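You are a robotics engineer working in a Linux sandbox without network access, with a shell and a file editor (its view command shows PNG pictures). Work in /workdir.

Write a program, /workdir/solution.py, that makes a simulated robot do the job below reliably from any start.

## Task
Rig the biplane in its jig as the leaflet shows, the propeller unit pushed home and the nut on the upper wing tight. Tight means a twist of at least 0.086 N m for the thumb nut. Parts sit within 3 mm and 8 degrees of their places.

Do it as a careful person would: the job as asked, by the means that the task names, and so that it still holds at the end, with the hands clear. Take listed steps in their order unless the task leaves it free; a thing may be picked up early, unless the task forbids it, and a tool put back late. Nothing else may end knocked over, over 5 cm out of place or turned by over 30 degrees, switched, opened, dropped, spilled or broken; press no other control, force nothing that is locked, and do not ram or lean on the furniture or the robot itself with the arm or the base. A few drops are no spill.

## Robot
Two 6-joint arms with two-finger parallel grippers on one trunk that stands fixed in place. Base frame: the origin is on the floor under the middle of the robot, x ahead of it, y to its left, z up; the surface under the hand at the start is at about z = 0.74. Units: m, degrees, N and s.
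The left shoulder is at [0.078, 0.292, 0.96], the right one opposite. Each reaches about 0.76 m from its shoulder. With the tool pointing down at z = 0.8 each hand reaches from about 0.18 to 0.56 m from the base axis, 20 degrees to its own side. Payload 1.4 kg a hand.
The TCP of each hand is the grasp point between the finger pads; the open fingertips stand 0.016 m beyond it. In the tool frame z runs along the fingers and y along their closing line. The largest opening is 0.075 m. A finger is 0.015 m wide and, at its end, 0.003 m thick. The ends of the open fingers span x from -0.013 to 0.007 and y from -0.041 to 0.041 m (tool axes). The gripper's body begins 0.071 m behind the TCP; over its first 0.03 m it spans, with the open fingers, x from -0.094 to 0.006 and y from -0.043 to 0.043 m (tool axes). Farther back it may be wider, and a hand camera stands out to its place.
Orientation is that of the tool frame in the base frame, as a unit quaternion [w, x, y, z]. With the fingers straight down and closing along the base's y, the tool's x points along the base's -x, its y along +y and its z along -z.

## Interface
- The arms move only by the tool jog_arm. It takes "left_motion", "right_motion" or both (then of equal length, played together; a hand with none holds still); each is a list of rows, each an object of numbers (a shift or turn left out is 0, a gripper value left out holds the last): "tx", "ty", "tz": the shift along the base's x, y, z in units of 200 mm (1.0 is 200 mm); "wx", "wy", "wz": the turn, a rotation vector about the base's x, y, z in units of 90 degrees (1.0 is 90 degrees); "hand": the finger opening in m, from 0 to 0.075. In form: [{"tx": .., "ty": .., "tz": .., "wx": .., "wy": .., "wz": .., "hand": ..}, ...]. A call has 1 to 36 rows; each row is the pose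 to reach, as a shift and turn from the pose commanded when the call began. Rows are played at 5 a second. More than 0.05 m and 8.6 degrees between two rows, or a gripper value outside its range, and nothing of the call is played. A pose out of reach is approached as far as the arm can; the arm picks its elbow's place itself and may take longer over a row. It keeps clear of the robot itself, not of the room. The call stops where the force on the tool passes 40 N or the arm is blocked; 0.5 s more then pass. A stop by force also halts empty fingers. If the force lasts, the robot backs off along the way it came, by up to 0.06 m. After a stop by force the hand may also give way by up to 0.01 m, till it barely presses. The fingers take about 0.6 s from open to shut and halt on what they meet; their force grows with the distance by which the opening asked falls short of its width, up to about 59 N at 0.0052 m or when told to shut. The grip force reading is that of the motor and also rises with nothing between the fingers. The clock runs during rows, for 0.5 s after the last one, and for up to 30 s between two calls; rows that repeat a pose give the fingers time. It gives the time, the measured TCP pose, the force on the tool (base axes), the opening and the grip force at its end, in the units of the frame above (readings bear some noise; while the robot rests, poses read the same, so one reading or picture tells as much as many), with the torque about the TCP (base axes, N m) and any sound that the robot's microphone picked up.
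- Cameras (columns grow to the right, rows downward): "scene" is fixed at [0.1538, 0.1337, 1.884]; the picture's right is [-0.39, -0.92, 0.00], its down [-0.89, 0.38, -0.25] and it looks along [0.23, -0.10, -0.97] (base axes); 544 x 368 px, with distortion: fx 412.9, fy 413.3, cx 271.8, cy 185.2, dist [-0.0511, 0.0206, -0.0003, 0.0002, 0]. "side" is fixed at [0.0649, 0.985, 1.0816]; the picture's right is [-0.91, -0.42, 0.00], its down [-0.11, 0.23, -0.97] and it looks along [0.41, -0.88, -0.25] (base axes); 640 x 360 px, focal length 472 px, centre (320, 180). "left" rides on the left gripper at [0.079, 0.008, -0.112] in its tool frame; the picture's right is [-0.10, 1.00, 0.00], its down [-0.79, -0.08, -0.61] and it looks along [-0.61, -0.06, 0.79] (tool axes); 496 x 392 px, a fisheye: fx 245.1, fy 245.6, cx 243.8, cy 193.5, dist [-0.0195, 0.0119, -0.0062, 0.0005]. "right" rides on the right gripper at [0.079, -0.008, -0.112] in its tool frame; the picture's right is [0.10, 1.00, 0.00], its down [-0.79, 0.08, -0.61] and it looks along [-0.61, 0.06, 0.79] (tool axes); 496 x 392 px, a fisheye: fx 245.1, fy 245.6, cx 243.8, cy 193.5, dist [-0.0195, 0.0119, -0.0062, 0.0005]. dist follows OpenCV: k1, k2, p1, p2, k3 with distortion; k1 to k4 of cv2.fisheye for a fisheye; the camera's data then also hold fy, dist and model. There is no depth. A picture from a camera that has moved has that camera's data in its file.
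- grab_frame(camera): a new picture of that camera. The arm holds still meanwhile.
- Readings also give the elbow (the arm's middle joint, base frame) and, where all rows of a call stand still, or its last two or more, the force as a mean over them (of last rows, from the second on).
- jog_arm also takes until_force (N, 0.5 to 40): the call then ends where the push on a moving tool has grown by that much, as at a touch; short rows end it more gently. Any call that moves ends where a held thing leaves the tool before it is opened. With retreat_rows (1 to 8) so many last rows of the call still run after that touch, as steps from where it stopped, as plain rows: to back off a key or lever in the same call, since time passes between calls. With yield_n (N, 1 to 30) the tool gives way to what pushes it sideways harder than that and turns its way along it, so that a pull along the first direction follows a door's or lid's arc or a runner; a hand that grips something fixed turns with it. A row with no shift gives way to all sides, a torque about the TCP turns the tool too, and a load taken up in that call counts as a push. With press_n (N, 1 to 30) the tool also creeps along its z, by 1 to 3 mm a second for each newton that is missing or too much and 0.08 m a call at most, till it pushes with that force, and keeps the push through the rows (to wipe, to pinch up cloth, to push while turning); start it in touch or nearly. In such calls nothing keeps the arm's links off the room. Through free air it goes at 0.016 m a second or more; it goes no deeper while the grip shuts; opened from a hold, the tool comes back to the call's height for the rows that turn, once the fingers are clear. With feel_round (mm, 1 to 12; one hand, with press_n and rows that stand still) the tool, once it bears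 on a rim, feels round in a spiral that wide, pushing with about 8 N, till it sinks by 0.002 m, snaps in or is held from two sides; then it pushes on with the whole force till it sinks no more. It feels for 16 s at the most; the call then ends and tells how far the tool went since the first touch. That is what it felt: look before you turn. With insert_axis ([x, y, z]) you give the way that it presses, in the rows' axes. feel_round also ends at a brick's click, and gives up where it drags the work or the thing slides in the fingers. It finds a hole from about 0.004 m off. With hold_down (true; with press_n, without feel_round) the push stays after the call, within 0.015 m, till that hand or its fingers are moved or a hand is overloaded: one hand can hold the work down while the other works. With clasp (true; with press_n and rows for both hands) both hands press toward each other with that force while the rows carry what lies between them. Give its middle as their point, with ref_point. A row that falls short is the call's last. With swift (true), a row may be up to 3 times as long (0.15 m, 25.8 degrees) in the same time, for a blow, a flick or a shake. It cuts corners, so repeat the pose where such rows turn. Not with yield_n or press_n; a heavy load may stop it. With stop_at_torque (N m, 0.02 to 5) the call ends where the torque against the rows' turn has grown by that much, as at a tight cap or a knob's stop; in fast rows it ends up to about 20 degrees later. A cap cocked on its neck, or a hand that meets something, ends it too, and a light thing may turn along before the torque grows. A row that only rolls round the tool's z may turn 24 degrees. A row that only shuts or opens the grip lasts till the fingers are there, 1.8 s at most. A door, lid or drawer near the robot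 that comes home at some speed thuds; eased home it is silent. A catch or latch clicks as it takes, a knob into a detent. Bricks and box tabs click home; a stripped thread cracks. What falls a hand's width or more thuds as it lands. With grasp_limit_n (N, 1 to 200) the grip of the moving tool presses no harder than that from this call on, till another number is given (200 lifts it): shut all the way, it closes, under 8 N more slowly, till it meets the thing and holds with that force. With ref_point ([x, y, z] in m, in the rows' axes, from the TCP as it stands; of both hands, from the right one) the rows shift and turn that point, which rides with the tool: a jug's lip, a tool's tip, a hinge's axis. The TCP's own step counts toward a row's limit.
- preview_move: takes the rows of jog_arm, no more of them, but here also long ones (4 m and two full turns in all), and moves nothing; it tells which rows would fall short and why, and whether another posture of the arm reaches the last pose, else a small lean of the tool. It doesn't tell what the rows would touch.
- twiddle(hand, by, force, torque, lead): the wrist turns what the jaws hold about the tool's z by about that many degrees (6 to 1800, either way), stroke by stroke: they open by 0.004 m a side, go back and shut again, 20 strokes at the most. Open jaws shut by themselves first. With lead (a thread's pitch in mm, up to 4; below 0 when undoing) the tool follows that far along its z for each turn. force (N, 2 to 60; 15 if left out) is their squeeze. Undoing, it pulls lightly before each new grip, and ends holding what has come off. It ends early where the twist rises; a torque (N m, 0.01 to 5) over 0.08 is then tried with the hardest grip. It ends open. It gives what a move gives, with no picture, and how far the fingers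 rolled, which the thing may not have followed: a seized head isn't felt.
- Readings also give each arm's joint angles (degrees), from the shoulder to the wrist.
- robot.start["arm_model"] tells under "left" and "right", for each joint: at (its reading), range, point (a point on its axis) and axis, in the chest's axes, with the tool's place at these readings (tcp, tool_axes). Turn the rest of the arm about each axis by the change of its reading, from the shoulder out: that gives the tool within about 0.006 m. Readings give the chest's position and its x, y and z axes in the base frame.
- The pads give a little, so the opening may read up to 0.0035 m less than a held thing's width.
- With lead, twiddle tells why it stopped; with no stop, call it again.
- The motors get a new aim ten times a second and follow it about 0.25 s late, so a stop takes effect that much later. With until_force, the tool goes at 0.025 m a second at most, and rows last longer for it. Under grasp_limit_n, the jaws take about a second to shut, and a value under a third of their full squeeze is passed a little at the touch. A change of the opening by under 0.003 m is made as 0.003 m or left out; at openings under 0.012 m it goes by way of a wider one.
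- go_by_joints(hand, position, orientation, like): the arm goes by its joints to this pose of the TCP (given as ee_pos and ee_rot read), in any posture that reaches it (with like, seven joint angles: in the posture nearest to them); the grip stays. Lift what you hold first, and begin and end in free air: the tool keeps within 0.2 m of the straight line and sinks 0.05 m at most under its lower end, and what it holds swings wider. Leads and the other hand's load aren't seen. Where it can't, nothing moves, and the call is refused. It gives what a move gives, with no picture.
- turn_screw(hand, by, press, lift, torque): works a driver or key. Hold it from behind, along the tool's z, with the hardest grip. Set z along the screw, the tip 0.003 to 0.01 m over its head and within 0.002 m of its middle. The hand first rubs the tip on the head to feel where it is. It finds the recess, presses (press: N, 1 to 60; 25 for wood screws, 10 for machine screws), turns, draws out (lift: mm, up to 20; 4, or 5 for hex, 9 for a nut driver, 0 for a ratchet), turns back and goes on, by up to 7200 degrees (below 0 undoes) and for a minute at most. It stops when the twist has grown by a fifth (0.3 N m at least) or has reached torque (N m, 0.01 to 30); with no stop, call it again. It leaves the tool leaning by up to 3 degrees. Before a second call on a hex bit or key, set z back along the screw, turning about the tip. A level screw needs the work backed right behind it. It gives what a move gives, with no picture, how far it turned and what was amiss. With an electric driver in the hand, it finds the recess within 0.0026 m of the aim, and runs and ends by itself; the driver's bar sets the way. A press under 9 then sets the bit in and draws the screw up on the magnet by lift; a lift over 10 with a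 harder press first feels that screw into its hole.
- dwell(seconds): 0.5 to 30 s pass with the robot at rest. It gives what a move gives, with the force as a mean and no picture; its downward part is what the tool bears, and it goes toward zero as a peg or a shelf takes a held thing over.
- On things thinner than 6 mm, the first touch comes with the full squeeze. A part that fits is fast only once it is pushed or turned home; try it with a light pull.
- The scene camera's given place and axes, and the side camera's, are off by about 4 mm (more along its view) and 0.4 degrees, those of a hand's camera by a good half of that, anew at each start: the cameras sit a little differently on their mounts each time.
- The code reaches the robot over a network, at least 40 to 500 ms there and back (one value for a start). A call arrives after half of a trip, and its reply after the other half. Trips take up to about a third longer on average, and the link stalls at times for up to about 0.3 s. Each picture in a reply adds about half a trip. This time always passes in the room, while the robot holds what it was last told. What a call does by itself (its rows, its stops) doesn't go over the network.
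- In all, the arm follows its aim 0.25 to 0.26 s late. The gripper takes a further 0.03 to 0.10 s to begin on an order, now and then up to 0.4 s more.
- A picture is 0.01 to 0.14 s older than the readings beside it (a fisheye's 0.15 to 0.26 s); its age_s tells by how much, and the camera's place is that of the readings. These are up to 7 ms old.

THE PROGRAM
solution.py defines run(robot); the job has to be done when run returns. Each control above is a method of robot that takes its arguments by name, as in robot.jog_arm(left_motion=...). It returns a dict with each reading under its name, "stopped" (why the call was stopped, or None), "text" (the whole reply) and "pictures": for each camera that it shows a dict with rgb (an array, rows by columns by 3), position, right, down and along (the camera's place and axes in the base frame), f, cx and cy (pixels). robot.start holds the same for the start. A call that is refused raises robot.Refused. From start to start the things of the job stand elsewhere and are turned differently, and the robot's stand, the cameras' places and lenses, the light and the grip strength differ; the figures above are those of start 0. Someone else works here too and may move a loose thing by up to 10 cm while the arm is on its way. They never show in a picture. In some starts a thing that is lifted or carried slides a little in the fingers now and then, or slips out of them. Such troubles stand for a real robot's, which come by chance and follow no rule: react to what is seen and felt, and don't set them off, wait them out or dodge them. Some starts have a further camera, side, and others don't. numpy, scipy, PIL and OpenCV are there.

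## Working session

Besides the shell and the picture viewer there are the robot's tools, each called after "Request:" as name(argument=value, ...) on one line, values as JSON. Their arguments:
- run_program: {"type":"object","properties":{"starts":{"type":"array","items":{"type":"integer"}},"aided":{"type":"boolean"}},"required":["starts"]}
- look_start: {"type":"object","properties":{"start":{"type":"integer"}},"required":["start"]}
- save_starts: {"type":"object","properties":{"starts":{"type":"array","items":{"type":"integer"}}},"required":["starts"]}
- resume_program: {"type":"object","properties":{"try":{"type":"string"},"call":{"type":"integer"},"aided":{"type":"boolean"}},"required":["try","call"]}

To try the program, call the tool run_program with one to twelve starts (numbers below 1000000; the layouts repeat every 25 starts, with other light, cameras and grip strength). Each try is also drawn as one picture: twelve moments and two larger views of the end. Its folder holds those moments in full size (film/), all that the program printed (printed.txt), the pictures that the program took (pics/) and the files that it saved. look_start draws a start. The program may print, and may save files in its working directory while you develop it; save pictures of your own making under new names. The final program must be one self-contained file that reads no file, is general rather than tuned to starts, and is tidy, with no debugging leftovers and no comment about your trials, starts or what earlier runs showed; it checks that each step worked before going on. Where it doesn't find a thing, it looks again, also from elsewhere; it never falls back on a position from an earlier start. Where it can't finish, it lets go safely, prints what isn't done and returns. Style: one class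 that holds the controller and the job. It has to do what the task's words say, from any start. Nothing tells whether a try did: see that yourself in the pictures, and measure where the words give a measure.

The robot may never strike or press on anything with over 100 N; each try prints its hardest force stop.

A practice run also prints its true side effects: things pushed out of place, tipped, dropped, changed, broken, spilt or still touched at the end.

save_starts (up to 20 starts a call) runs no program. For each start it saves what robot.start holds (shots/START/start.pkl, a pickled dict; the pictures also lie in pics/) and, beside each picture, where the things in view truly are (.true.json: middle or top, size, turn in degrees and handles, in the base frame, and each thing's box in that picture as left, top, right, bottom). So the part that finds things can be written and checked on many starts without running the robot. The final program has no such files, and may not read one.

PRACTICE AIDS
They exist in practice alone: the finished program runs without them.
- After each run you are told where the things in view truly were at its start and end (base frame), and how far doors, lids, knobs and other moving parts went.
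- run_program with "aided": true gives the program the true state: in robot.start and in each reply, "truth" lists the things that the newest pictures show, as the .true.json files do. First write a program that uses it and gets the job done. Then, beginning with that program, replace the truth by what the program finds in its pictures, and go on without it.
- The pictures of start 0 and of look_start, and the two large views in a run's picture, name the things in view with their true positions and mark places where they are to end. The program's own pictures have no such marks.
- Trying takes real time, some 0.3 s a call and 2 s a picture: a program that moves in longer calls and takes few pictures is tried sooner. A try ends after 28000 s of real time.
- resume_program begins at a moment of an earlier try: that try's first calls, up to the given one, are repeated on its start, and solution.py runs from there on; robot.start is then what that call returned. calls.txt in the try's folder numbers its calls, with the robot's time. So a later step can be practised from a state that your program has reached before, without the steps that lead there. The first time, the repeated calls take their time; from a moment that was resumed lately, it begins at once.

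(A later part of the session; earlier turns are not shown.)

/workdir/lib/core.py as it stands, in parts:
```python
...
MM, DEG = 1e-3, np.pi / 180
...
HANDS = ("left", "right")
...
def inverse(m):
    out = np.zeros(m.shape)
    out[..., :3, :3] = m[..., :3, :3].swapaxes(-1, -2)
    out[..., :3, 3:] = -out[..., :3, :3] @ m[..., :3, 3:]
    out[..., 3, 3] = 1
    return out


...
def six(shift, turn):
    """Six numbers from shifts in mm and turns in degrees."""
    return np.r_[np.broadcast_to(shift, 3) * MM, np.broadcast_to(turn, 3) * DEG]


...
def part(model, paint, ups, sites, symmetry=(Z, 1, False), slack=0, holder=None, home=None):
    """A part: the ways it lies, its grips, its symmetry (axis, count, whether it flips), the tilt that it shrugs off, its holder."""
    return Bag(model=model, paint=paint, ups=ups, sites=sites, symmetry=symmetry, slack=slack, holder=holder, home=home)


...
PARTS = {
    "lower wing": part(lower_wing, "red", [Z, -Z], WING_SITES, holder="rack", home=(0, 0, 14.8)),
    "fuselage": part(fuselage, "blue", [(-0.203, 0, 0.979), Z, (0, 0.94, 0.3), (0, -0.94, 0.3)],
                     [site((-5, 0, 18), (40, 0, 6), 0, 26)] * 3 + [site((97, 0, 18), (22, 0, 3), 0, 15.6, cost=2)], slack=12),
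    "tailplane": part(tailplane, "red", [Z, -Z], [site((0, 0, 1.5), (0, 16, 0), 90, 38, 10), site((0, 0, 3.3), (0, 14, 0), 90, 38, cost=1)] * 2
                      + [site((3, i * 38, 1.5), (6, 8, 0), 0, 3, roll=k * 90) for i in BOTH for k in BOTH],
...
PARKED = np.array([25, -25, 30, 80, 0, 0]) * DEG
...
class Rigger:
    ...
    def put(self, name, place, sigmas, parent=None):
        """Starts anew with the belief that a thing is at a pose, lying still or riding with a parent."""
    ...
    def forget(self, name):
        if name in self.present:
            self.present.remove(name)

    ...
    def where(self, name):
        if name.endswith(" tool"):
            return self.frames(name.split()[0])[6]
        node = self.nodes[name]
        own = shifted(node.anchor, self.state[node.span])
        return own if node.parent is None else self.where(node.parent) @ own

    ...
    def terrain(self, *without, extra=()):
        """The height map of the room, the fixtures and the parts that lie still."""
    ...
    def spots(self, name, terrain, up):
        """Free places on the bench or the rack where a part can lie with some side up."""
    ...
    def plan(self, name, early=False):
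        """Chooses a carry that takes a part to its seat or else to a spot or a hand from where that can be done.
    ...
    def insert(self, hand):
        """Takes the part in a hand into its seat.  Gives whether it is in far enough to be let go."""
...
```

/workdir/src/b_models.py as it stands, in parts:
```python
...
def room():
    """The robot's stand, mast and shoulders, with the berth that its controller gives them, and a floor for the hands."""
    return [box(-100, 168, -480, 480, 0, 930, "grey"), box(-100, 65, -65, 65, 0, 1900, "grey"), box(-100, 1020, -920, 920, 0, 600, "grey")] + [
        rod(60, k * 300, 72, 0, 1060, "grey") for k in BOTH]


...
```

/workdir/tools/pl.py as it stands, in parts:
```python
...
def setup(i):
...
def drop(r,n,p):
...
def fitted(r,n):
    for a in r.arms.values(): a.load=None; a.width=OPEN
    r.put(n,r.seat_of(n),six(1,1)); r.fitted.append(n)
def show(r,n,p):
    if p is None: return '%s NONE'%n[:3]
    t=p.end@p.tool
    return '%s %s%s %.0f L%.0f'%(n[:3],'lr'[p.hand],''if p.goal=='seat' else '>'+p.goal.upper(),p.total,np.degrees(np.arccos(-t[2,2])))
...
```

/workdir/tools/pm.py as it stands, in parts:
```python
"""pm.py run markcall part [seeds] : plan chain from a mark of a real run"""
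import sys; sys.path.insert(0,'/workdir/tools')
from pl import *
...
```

```bash
cd /workdir; export OMP_NUM_THREADS=1 OPENBLAS_NUM_THREADS=1; sed -i 's/box(-100, 168, -480/box(-100, 179, -480/' src/b_models.py; python3 build.py; cat > tools/fl.py <<'E'
"""fl.py part[,part] layouts : plan for parts lying on the bench"""
import sys; sys.path.insert(0,'/workdir/tools')
from pl import *
for n in sys.argv[1].replace('_',' ').split(','):
  for i in map(int,sys.argv[2:]):
    r=setup(i); r.rng=np.random.default_rng(i); t=time.time(); o=[]
    for k in list(PARTS)[:list(PARTS).index(n)]: fitted(r,k)
    for h in HANDS: r.arms[h].q=PARKED*[np.sign(r.arms[h].base[1,3]),1,1,1,1,1]
    up=PARTS[n].ups[i%len(PARTS[n].ups)]; r.forget(n)
    hold=PARTS[n].holder; PARTS[n].holder=None; S=r.spots(n,r.terrain(),up); PARTS[n].holder=hold
    if not len(S): print(n,i,'no spot'); continue
    r.put(n,S[0],six(1,1)); at=np.round((inverse(r.where('jig'))@S[0])[:3,3]/MM).astype(int)
    for k in range(5):
        p=r.plan(n); o.append(show(r,n,p)+('' if p is None else ' w%.0f'%(p.width/MM)))
        if p is None or p.goal=='seat': break
        drop(r,n,p)
    print(n,i,up,at,' | '.join(o),'%.0fs'%(time.time()-t),flush=True)
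E
(python3 tools/fl.py lower_wing,tailplane,upper_wing 1 2 6 9 > /tmp/o1 2>&1 & python3 tools/fl.py fin,left_strut,right_strut 1 2 6 9 > /tmp/o2 2>&1; wait); cat /tmp/o1 /tmp/o2 | cut -c1-200
```

```text
lower wing 1 no spot
lower wing 2 no spot
lower wing 6 no spot
lower wing 9 no spot
tailplane 1 [-0. -0. -1.] [176 205   3] tai NONE 7s
tailplane 2 [0. 0. 1.] [ 145 -188    0] tai NONE 6s
tailplane 6 [0. 0. 1.] [ 180 -347    0] tai NONE 5s
tailplane 9 [-0. -0. -1.] [ 192 -356    3] tai NONE 6s
upper wing 1 no spot
upper wing 2 [0. 0. 1.] [ 189 -294    0] upp NONE 6s
upper wing 6 [0. 0. 1.] [ 171 -316    0] upp NONE 5s
upper wing 9 no spot
fin 1 [-0. -1. -0.] [ 188 -337    2] fin NONE 4s
fin 2 [0. 1. 0.] [ 120 -145    2] fin NONE 4s
fin 6 [0. 1. 0.] [ 155 -345    2] fin NONE 4s
fin 9 [-0. -1. -0.] [ 127 -213    2] fin NONE 4s
left strut 1 [0. 1. 0.] [ 141 -143    2] lef NONE 5s
left strut 2 [0. 1. 0.] [ 120 -145    2] lef NONE 5s
left strut 6 [0. 1. 0.] [ 155 -345    2] lef NONE 5s
left strut 9 [0. 1. 0.] [ 156 -235    2] lef NONE 5s
right strut 1 [0. 1. 0.] [ 141 -143    2] rig NONE 5s
right strut 2 [0. 1. 0.] [ 120 -145    2] rig NONE 4s
right strut 6 [0. 1. 0.] [ 155 -345    2] rig NONE 5s
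right strut 9 [0. 1. 0.] [ 156 -235    2] rig NONE 5s
```

```bash
cd /workdir; ls; wc -l src/*.py; ls runs | tail -5; cat build.py
```

```text
build.py
fit.json
lib
pics
runs
shots
solution.py
src
start0
tools
v
   193 src/a_geometry.py
   271 src/b_models.py
   251 src/c_vision.py
    80 src/d_kit.py
   414 src/e_sense.py
   230 src/f_move.py
   616 src/g_hold.py
    77 src/g_nut.py
   279 src/h_job.py
   182 src/z_dev.py
  2593 total
043_start220
044_start300
044_start306
044_start316
044_start320
import glob,sys,re
src=''.join(open(f).read() for f in sorted(glob.glob('/workdir/src/[a-x]_*.py')))
clean=''.join(l for l in src.splitlines(True) if not re.match(r'\s+(log|self\.show|self\.checkpoint)\(',l))
open('/workdir/lib/core.py','w').write(clean)
if len(sys.argv)>1 and sys.argv[1]=='final': open('/workdir/solution.py','w').write(clean)
else: open('/workdir/solution.py','w').write(src+open('/workdir/src/z_dev.py').read()+(open(sys.argv[1]).read() if len(sys.argv)>1 else ''))
```

```bash
cd /workdir; ls resume.txt 2>/dev/null; python3 build.py; python3 -c "import ast;ast.parse(open('solution.py').read())"; wc solution.py; cp -r src /tmp/src_ctx14
```

```text
  2593  17727 143849 solution.py
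```

Request:
run_program(starts=[325,303,324,305,318,321,341,345,302,307,311,314], aided=true)

```text
start 325: the program ran to its end; ended at 1903 s after 909 calls; force stops 0; side effects: none; picture: runs/045_start325/film.png
truly, at the start (base frame, m): lower wing middle [0.395, 0.42, 0.76], turned -90.0 degrees; upper wing middle [0.477, 0.42, 0.757], turned -90.0 degrees; tailplane middle [0.557, 0.42, 0.756], turned -90.0 degrees; fuselage middle [0.513, 0.014, 0.779], turned 15.0 degrees; wing strut middle [0.537, -0.214, 0.775], turned -90.0 degrees; wing strut middle [0.537, -0.25, 0.775], turned -90.0 degrees; wing pylon middle [0.347, 0.034, 0.751], turned -166.0 degrees; tail fin middle [0.542, -0.286, 0.77], turned -90.0 degrees; propeller unit middle [0.411, -0.25, 0.771], turned -90.0 degrees; thumb nut middle [0.596, -0.044, 0.746], turned 96.0 degrees; mailing box lid flap middle [0.3, -0.431, 0.741], turned to 0.0 degrees (shut 90.0, open 0.0); mailing box lid middle [0.3, -0.523, 0.741], turned to 0.0 degrees (shut 90.0, open 0.0); mailing box left lid wing middle [0.191, -0.521, 0.741], turned to 0.0 degrees (shut 90.0, open 0.0); mailing box right lid wing middle [0.409, -0.521, 0.741], turned to 0.0 degrees (shut 90.0, open 0.0); mailing box back wall middle [0.3, -0.62, 0.741], turned to -0.0 degrees (shut 90.0, open 0.0); mailing box left back ear middle [0.181, -0.621, 0.741], turned to 0.0 degrees (shut 90.0, open 0.0)
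truly, at the end (base frame, m): lower wing middle [0.465, 0.115, 0.79], turned -90.0 degrees; upper wing middle [0.477, 0.42, 0.757], turned -90.0 degrees; tailplane middle [0.58, 0.115, 0.814], turned -90.0 degrees; fuselage middle [0.503, 0.115, 0.802], turned -90.0 degrees; wing strut middle [0.462, 0.211, 0.815], turned -90.0 degrees; wing strut middle [0.625, -0.265, 0.741], turned -5.0 degrees; wing pylon middle [0.46, 0.114, 0.828], turned -90.0 degrees; tail fin middle [0.585, 0.115, 0.829], turned -90.0 degrees; propeller unit middle [0.396, 0.114, 0.8], turned -89.0 degrees; thumb nut middle [0.596, -0.044, 0.746], turned 96.0 degrees; mailing box lid flap middle [0.3, -0.431, 0.741], turned to 0.0 degrees (shut 90.0, open 0.0); mailing box left lid wing middle [0.191, -0.521, 0.741], turned to 0.0 degrees (shut 90.0, open 0.0); mailing box lid middle [0.3, -0.523, 0.741], turned to 0.0 degrees (shut 90.0, open 0.0); mailing box left back ear middle [0.181, -0.621, 0.741], turned to 0.0 degrees (shut 90.0, open 0.0); mailing box right lid wing middle [0.409, -0.521, 0.741], turned to 0.0 degrees (shut 90.0, open 0.0); mailing box back wall middle [0.3, -0.62, 0.741], turned to -0.0 degrees (shut 90.0, open 0.0)
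truly, parts that move: mailing box lid flap turns from 90 (shut) to 0 (open) degrees: 0 at the start, 0 to 0 on the way, 0 at the end; mailing box lid turns from 90 (shut) to 0 (open) degrees: 0 at the start, 0 to 0 on the way, 0 at the end; mailing box left lid wing turns from 90 (shut) to 0 (open) degrees: 0 at the start, 0 to 0 on the way, 0 at the end; mailing box right lid wing turns from 90 (shut) to 0 (open) degrees: 0 at the start, 0 to 0 on the way, 0 at the end; mailing box back wall turns from 90 (shut) to 0 (open) degrees: -0 at the start, -0 to -0 on the way, -0 at the end; mailing box left back ear turns from 90 (shut) to 0 (open) degrees: 0 at the start, 0 to 0 on the way, 0 at the end; mailing box right back ear turns from 90 (shut) to 0 (open) degrees: 0 at the start, 0 to 0 on the way, 0 at the end; pendant lamp rocker turns from -7 (shut) to 7 (open) degrees: 7 at the start, 7 to 7 on the way, 7 at the end
Not done: right strut not fitted, upper wing not fitted, nut not fitted, nut not tight, high - low < 0

start 303: the program ran to its end; ended at 1496 s after 694 calls; force stops 0; side effects: none; picture: runs/045_start303/film.png
truly, at the start (base frame, m): lower wing middle [0.395, 0.42, 0.76], turned -90.0 degrees; upper wing middle [0.477, 0.42, 0.757], turned -90.0 degrees; tailplane middle [0.557, 0.42, 0.756], turned -90.0 degrees; fuselage middle [0.47, 0.098, 0.78], turned -115.0 degrees; wing strut middle [0.537, -0.214, 0.775], turned -90.0 degrees; wing strut middle [0.537, -0.25, 0.775], turned -90.0 degrees; wing pylon middle [0.328, 0.091, 0.751], turned 172.0 degrees; tail fin middle [0.542, -0.286, 0.77], turned -90.0 degrees; propeller unit middle [0.411, -0.25, 0.771], turned -90.0 degrees; thumb nut middle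 [0.356, -0.015, 0.746], turned -54.0 degrees; mailing box lid flap middle [0.3, -0.431, 0.741], turned to 0.0 degrees (shut 90.0, open 0.0); mailing box lid middle [0.3, -0.523, 0.741], turned to 0.0 degrees (shut 90.0, open 0.0); mailing box left lid wing middle [0.191, -0.52, 0.741], turned to 0.0 degrees (shut 90.0, open 0.0); mailing box right lid wing middle [0.409, -0.52, 0.741], turned to 0.0 degrees (shut 90.0, open 0.0); mailing box back wall middle [0.3, -0.62, 0.741], turned to -0.0 degrees (shut 90.0, open 0.0); mailing box left back ear middle [0.181, -0.62, 0.741], turned to 0.0 degrees (shut 90.0, open 0.0)
truly, at the end (base frame, m): lower wing middle [0.465, 0.115, 0.79], turned -90.0 degrees; upper wing middle [0.477, 0.42, 0.757], turned -90.0 degrees; tailplane middle [0.58, 0.116, 0.814], turned -89.0 degrees; fuselage middle [0.503, 0.115, 0.802], turned -90.0 degrees; wing strut middle [0.462, 0.211, 0.815], turned -90.0 degrees; wing strut middle [0.341, 0.199, 0.741], turned -138.0 degrees; wing pylon middle [0.46, 0.115, 0.828], turned -90.0 degrees; tail fin middle [0.585, 0.116, 0.829], turned -90.0 degrees; propeller unit middle [0.396, 0.114, 0.8], turned -90.0 degrees; thumb nut middle [0.356, -0.015, 0.746], turned -54.0 degrees; mailing box lid flap middle [0.3, -0.431, 0.741], turned to 0.0 degrees (shut 90.0, open 0.0); mailing box left lid wing middle [0.191, -0.52, 0.741], turned to 0.0 degrees (shut 90.0, open 0.0); mailing box lid middle [0.3, -0.523, 0.741], turned to 0.0 degrees (shut 90.0, open 0.0); mailing box left back ear middle [0.181, -0.62, 0.741], turned to 0.0 degrees (shut 90.0, open 0.0); mailing box right lid wing middle [0.409, -0.52, 0.741], turned to 0.0 degrees (shut 90.0, open 0.0); mailing box back wall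 middle [0.3, -0.62, 0.741], turned to -0.0 degrees (shut 90.0, open 0.0)
truly, parts that move: mailing box lid flap turns from 90 (shut) to 0 (open) degrees: 0 at the start, 0 to 0 on the way, 0 at the end; mailing box lid turns from 90 (shut) to 0 (open) degrees: 0 at the start, 0 to 0 on the way, 0 at the end; mailing box left lid wing turns from 90 (shut) to 0 (open) degrees: 0 at the start, 0 to 0 on the way, 0 at the end; mailing box right lid wing turns from 90 (shut) to 0 (open) degrees: 0 at the start, 0 to 0 on the way, 0 at the end; mailing box back wall turns from 90 (shut) to 0 (open) degrees: -0 at the start, -0 to -0 on the way, -0 at the end; mailing box left back ear turns from 90 (shut) to 0 (open) degrees: 0 at the start, 0 to 0 on the way, 0 at the end; mailing box right back ear turns from 90 (shut) to 0 (open) degrees: 0 at the start, 0 to 0 on the way, 0 at the end; pendant lamp rocker turns from -7 (shut) to 7 (open) degrees: 7 at the start, 7 to 7 on the way, 7 at the end
Not done: right strut not fitted, upper wing not fitted, nut not fitted, nut not tight, high - low < 0

start 324: the program ran to its end; ended at 2301 s after 742 calls; force stops 0; side effects: none; picture: runs/045_start324/film.png
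truly, at the start (base frame, m): lower wing middle [0.395, 0.42, 0.76], turned -90.0 degrees; upper wing middle [0.477, 0.42, 0.757], turned -90.0 degrees; tailplane middle [0.557, 0.42, 0.756], turned -90.0 degrees; fuselage middle [0.396, 0.064, 0.773], turned -153.0 degrees; wing strut middle [0.537, -0.214, 0.775], turned -90.0 degrees; wing strut middle [0.537, -0.25, 0.775], turned -90.0 degrees; wing pylon middle [0.48, -0.11, 0.756], turned 105.0 degrees; tail fin middle [0.542, -0.286, 0.77], turned -90.0 degrees; propeller unit middle [0.473, -0.253, 0.756], turned -71.0 degrees; thumb nut middle [0.649, -0.16, 0.746], turned -149.0 degrees; mailing box lid flap middle [0.3, -0.431, 0.741], turned to 0.0 degrees (shut 90.0, open 0.0); mailing box lid middle [0.3, -0.523, 0.741], turned to 0.0 degrees (shut 90.0, open 0.0); mailing box left lid wing middle [0.191, -0.521, 0.741], turned to 0.0 degrees (shut 90.0, open 0.0); mailing box right lid wing middle [0.409, -0.521, 0.741], turned to 0.0 degrees (shut 90.0, open 0.0); mailing box back wall middle [0.3, -0.62, 0.741], turned to -0.0 degrees (shut 90.0, open 0.0); mailing box left back ear middle [0.181, -0.621, 0.741], turned to 0.0 degrees (shut 90.0, open 0.0)
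truly, at the end (base frame, m): lower wing middle [0.465, 0.115, 0.79], turned -90.0 degrees; upper wing middle [0.477, 0.42, 0.757], turned -90.0 degrees; tailplane middle [0.603, -0.075, 0.741], turned 109.0 degrees; fuselage middle [0.504, 0.115, 0.802], turned -90.0 degrees; wing strut middle [0.537, -0.214, 0.775], turned -90.0 degrees; wing strut middle [0.537, -0.25, 0.775], turned -90.0 degrees; wing pylon middle [0.34, -0.001, 0.751], turned 164.0 degrees; tail fin middle [0.542, -0.286, 0.77], turned -90.0 degrees; propeller unit middle [0.473, -0.253, 0.756], turned -71.0 degrees; thumb nut middle [0.649, -0.16, 0.746], turned -149.0 degrees; mailing box lid flap middle [0.3, -0.431, 0.741], turned to 0.0 degrees (shut 90.0, open 0.0); mailing box left lid wing middle [0.191, -0.521, 0.741], turned to 0.0 degrees (shut 90.0, open 0.0); mailing box lid middle [0.3, -0.523, 0.741], turned to 0.0 degrees (shut 90.0, open 0.0); mailing box left back ear middle [0.181, -0.621, 0.741], turned to 0.0 degrees (shut 90.0, open 0.0); mailing box right lid wing middle [0.409, -0.521, 0.741], turned to 0.0 degrees (shut 90.0, open 0.0); mailing box back wall middle [0.3, -0.62, 0.741], turned to -0.0 degrees (shut 90.0, open 0.0)
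truly, parts that move: mailing box lid flap turns from 90 (shut) to 0 (open) degrees: 0 at the start, 0 to 0 on the way, 0 at the end; mailing box lid turns from 90 (shut) to 0 (open) degrees: 0 at the start, 0 to 0 on the way, 0 at the end; mailing box left lid wing turns from 90 (shut) to 0 (open) degrees: 0 at the start, 0 to 0 on the way, 0 at the end; mailing box right lid wing turns from 90 (shut) to 0 (open) degrees: 0 at the start, 0 to 0 on the way, 0 at the end; mailing box back wall turns from 90 (shut) to 0 (open) degrees: -0 at the start, -0 to -0 on the way, -0 at the end; mailing box left back ear turns from 90 (shut) to 0 (open) degrees: 0 at the start, 0 to 0 on the way, 0 at the end; mailing box right back ear turns from 90 (shut) to 0 (open) degrees: 0 at the start, 0 to 0 on the way, 0 at the end
Not done: tailplane not fitted, fin not fitted, propeller not fitted, pylon not fitted, left strut not fitted, right strut not fitted, upper wing not fitted, nut not fitted, nut not tight, the tailplane couldn't be gripped

start 305: the program ran to its end; ended at 1433 s after 656 calls; force stops 0; side effects: none; picture: runs/045_start305/film.png
truly, at the start (base frame, m): lower wing middle [0.345, 0.42, 0.76], turned -90.0 degrees; upper wing middle [0.427, 0.42, 0.757], turned -90.0 degrees; tailplane middle [0.507, 0.42, 0.756], turned -90.0 degrees; fuselage middle [0.41, 0.133, 0.778], turned 115.0 degrees; wing strut middle [0.487, -0.214, 0.775], turned -90.0 degrees; wing strut middle [0.487, -0.25, 0.775], turned -90.0 degrees; wing pylon middle [0.564, -0.321, 0.751], turned -32.0 degrees; tail fin middle [0.492, -0.286, 0.77], turned -90.0 degrees; propeller unit middle [0.361, -0.25, 0.771], turned -90.0 degrees; thumb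 nut middle [0.6, -0.267, 0.746], turned 135.0 degrees; mailing box lid flap middle [0.25, -0.431, 0.741], turned to 0.0 degrees (shut 90.0, open 0.0); mailing box lid middle [0.25, -0.523, 0.741], turned to 0.0 degrees (shut 90.0, open 0.0); mailing box right lid wing middle [0.359, -0.52, 0.741], turned to 0.0 degrees (shut 90.0, open 0.0); mailing box left lid wing middle [0.141, -0.52, 0.741], turned to 0.0 degrees (shut 90.0, open 0.0); mailing box back wall middle [0.25, -0.62, 0.741], turned to -0.0 degrees (shut 90.0, open 0.0); mailing box right back ear middle [0.369, -0.62, 0.741], turned to 0.0 degrees (shut 90.0, open 0.0)
truly, at the end (base frame, m): lower wing middle [0.415, 0.115, 0.79], turned -90.0 degrees; upper wing middle [0.427, 0.42, 0.757], turned -90.0 degrees; tailplane middle [0.53, 0.115, 0.814], turned -90.0 degrees; fuselage middle [0.453, 0.115, 0.802], turned -90.0 degrees; wing strut middle [0.412, 0.211, 0.815], turned -90.0 degrees; wing strut middle [0.42, -0.201, 0.746], turned -108.0 degrees; wing pylon middle [0.411, 0.115, 0.828], turned 90.0 degrees; tail fin middle [0.535, 0.115, 0.829], turned -90.0 degrees; propeller unit middle [0.346, 0.115, 0.8], turned -90.0 degrees; thumb nut middle [0.6, -0.267, 0.746], turned 135.0 degrees; mailing box lid flap middle [0.25, -0.431, 0.741], turned to 0.0 degrees (shut 90.0, open 0.0); mailing box left lid wing middle [0.141, -0.52, 0.741], turned to 0.0 degrees (shut 90.0, open 0.0); mailing box lid middle [0.25, -0.523, 0.741], turned to 0.0 degrees (shut 90.0, open 0.0); mailing box right lid wing middle [0.359, -0.52, 0.741], turned to 0.0 degrees (shut 90.0, open 0.0); mailing box left back ear middle [0.131, -0.621, 0.741], turned to 0.0 degrees (shut 90.0, open 0.0); mailing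 box back wall middle [0.25, -0.62, 0.741], turned to -0.0 degrees (shut 90.0, open 0.0)
truly, parts that move: mailing box lid flap turns from 90 (shut) to 0 (open) degrees: 0 at the start, 0 to 0 on the way, 0 at the end; mailing box lid turns from 90 (shut) to 0 (open) degrees: 0 at the start, 0 to 0 on the way, 0 at the end; mailing box right lid wing turns from 90 (shut) to 0 (open) degrees: 0 at the start, 0 to 0 on the way, 0 at the end; mailing box left lid wing turns from 90 (shut) to 0 (open) degrees: 0 at the start, 0 to 0 on the way, 0 at the end; mailing box back wall turns from 90 (shut) to 0 (open) degrees: -0 at the start, -0 to -0 on the way, -0 at the end; mailing box right back ear turns from 90 (shut) to 0 (open) degrees: 0 at the start, 0 to 0 on the way, 0 at the end; mailing box left back ear turns from 90 (shut) to 0 (open) degrees: 0 at the start, 0 to 0 on the way, 0 at the end; mailing box left side turns from 90 (shut) to 0 (open) degrees: 0 at the start, 0 to 0 on the way, 0 at the end
Not done: right strut not fitted, upper wing not fitted, nut not fitted, nut not tight, high - low < 0

start 318: the program ran to its end; ended at 1729 s after 677 calls; force stops 0; side effects: none; picture: runs/045_start318/film.png
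truly, at the start (base frame, m): lower wing middle [0.345, 0.42, 0.76], turned -90.0 degrees; upper wing middle [0.427, 0.42, 0.757], turned -90.0 degrees; tailplane middle [0.507, 0.42, 0.756], turned -90.0 degrees; fuselage middle [0.408, 0.111, 0.78], turned -63.0 degrees; wing strut middle [0.487, -0.214, 0.775], turned -90.0 degrees; wing strut middle [0.487, -0.25, 0.775], turned -90.0 degrees; wing pylon middle [0.662, -0.315, 0.751], turned -169.0 degrees; tail fin middle [0.492, -0.286, 0.77], turned -90.0 degrees; propeller unit middle [0.361, -0.25, 0.771], turned -90.0 degrees; thumb nut middle [0.606, -0.061, 0.746], turned -63.0 degrees; mailing box lid flap middle [0.25, -0.431, 0.741], turned to 0.0 degrees (shut 90.0, open 0.0); mailing box lid middle [0.25, -0.523, 0.741], turned to 0.0 degrees (shut 90.0, open 0.0); mailing box right lid wing middle [0.359, -0.521, 0.741], turned to 0.0 degrees (shut 90.0, open 0.0); mailing box left lid wing middle [0.141, -0.521, 0.741], turned to 0.0 degrees (shut 90.0, open 0.0); mailing box back wall middle [0.25, -0.62, 0.741], turned to -0.0 degrees (shut 90.0, open 0.0); mailing box right back ear middle [0.369, -0.621, 0.741], turned to 0.0 degrees (shut 90.0, open 0.0)
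truly, at the end (base frame, m): lower wing middle [0.415, 0.115, 0.79], turned -90.0 degrees; upper wing middle [0.427, 0.42, 0.757], turned -90.0 degrees; tailplane middle [0.532, 0.115, 0.814], turned -90.0 degrees; fuselage middle [0.454, 0.115, 0.802], turned -90.0 degrees; wing strut middle [0.487, -0.214, 0.775], turned -90.0 degrees; wing strut middle [0.487, -0.25, 0.775], turned -90.0 degrees; wing pylon middle [0.662, -0.315, 0.751], turned -169.0 degrees; tail fin middle [0.536, 0.115, 0.829], turned -90.0 degrees; propeller unit middle [0.358, 0.12, 0.76], turned -97.0 degrees; thumb nut middle [0.606, -0.061, 0.746], turned -63.0 degrees; mailing box lid flap middle [0.25, -0.431, 0.741], turned to 0.0 degrees (shut 90.0, open 0.0); mailing box left lid wing middle [0.141, -0.521, 0.741], turned to 0.0 degrees (shut 90.0, open 0.0); mailing box lid middle [0.25, -0.523, 0.741], turned to 0.0 degrees (shut 90.0, open 0.0); mailing box right lid wing middle [0.359, -0.521, 0.741], turned to 0.0 degrees (shut 90.0, open 0.0); mailing box left back ear middle [0.131, -0.621, 0.741], turned to 0.0 degrees (shut 90.0, open 0.0); mailing box back wall middle [0.25, -0.62, 0.741], turned to -0.0 degrees (shut 90.0, open 0.0)
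truly, parts that move: mailing box lid flap turns from 90 (shut) to 0 (open) degrees: 0 at the start, 0 to 0 on the way, 0 at the end; mailing box lid turns from 90 (shut) to 0 (open) degrees: 0 at the start, 0 to 0 on the way, 0 at the end; mailing box right lid wing turns from 90 (shut) to 0 (open) degrees: 0 at the start, 0 to 0 on the way, 0 at the end; mailing box left lid wing turns from 90 (shut) to 0 (open) degrees: 0 at the start, 0 to 0 on the way, 0 at the end; mailing box back wall turns from 90 (shut) to 0 (open) degrees: -0 at the start, -0 to -0 on the way, -0 at the end; mailing box right back ear turns from 90 (shut) to 0 (open) degrees: 0 at the start, 0 to 0 on the way, 0 at the end; mailing box left back ear turns from 90 (shut) to 0 (open) degrees: 0 at the start, 0 to 0 on the way, 0 at the end; mailing box left side turns from 90 (shut) to 0 (open) degrees: 0 at the start, 0 to 0 on the way, 0 at the end
Not done: propeller not fitted, pylon not fitted, left strut not fitted, right strut not fitted, upper wing not fitted, nut not fitted, nut not tight, the propeller wasn't found

start 321: the program ran to its end; ended at 3552 s after 1322 calls; force stops 0; side effects: none; picture: runs/045_start321/film.png
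truly, at the start (base frame, m): lower wing middle [0.395, 0.22, 0.76], turned -90.0 degrees; upper wing middle [0.477, 0.22, 0.757], turned -90.0 degrees; tailplane middle [0.557, 0.22, 0.756], turned -90.0 degrees; fuselage middle [0.533, -0.162, 0.789], turned 53.0 degrees; wing strut middle [0.537, -0.414, 0.775], turned -90.0 degrees; wing strut middle [0.537, -0.45, 0.775], turned -90.0 degrees; wing pylon middle [0.362, -0.19, 0.751], turned -179.0 degrees; tail fin middle [0.542, -0.486, 0.77], turned -90.0 degrees; propeller unit middle [0.411, -0.45, 0.771], turned -90.0 degrees; thumb nut middle [0.623, -0.315, 0.746], turned 43.0 degrees
truly, at the end (base frame, m): lower wing middle [0.465, -0.085, 0.79], turned -90.0 degrees; upper wing middle [0.477, 0.22, 0.757], turned -90.0 degrees; tailplane middle [0.548, -0.152, 0.765], turned 60.0 degrees; fuselage middle [0.505, -0.111, 0.806], turned 88.0 degrees; wing strut middle [0.537, -0.414, 0.775], turned -90.0 degrees; wing strut middle [0.537, -0.45, 0.775], turned -90.0 degrees; wing pylon middle [0.362, -0.19, 0.751], turned -179.0 degrees; tail fin middle [0.562, -0.161, 0.763], turned 56.0 degrees; propeller unit middle [0.34, -0.413, 0.751], turned -46.0 degrees; thumb nut middle [0.623, -0.315, 0.746], turned 43.0 degrees; mailing box lid flap middle [0.3, -0.631, 0.741], turned to 0.0 degrees (shut 90.0, open 0.0); mailing box left lid wing middle [0.191, -0.721, 0.741], turned to 0.0 degrees (shut 90.0, open 0.0)
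truly, parts that move: mailing box lid flap turns from 90 (shut) to 0 (open) degrees: 0 at the start, 0 to 0 on the way, 0 at the end; mailing box left lid wing turns from 90 (shut) to 0 (open) degrees: 0 at the start, 0 to 0 on the way, 0 at the end; mailing box right lid wing turns from 90 (shut) to 0 (open) degrees: 0 at the start, 0 to 0 on the way, 0 at the end; mailing box lid turns from 90 (shut) to 0 (open) degrees: 0 at the start, 0 to 0 on the way, 0 at the end; mailing box right back ear turns from 90 (shut) to 0 (open) degrees: 0 at the start, 0 to 0 on the way, 0 at the end; mailing box back wall turns from 90 (shut) to 0 (open) degrees: -0 at the start, -0 to -0 on the way, -0 at the end; ceiling lamp rocker turns from -7 (shut) to 7 (open) degrees: 7 at the start, 7 to 7 on the way, 7 at the end; pendant lamp rocker turns from -7 (shut) to 7 (open) degrees: 7 at the start, 7 to 7 on the way, 7 at the end
Not done: fuselage not fitted, tailplane not fitted, fin not fitted, propeller not fitted, pylon not fitted, left strut not fitted, right strut not fitted, upper wing not fitted, nut not fitted, nut not tight, the fin wasn't found

start 341: the program ran to its end; ended at 1460 s after 680 calls; force stops 0; side effects: none; picture: runs/045_start341/film.png
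truly, at the start (base frame, m): lower wing middle [0.445, 0.27, 0.76], turned -90.0 degrees; upper wing middle [0.527, 0.27, 0.757], turned -90.0 degrees; tailplane middle [0.607, 0.27, 0.756], turned -90.0 degrees; fuselage middle [0.544, -0.25, 0.797], turned -90.0 degrees; wing strut middle [0.587, -0.364, 0.775], turned -90.0 degrees; wing strut middle [0.587, -0.4, 0.775], turned -90.0 degrees; wing pylon middle [0.41, -0.142, 0.751], turned -38.0 degrees; tail fin middle [0.592, -0.436, 0.77], turned -90.0 degrees; propeller unit middle [0.461, -0.4, 0.771], turned -90.0 degrees; thumb nut middle [0.4, -0.434, 0.746], turned -160.0 degrees; mailing box lid flap middle [0.35, -0.581, 0.741], turned to 0.0 degrees (shut 90.0, open 0.0); mailing box left lid wing middle [0.241, -0.67, 0.741], turned to 0.0 degrees (shut 90.0, open 0.0); mailing box lid middle [0.35, -0.673, 0.741], turned to 0.0 degrees (shut 90.0, open 0.0); mailing box right lid wing middle [0.459, -0.67, 0.741], turned to 0.0 degrees (shut 90.0, open 0.0); mailing box left back ear middle [0.231, -0.77, 0.741], turned to 0.0 degrees (shut 90.0, open 0.0); mailing box back wall middle [0.35, -0.77, 0.741], turned to -0.0 degrees (shut 90.0, open 0.0)
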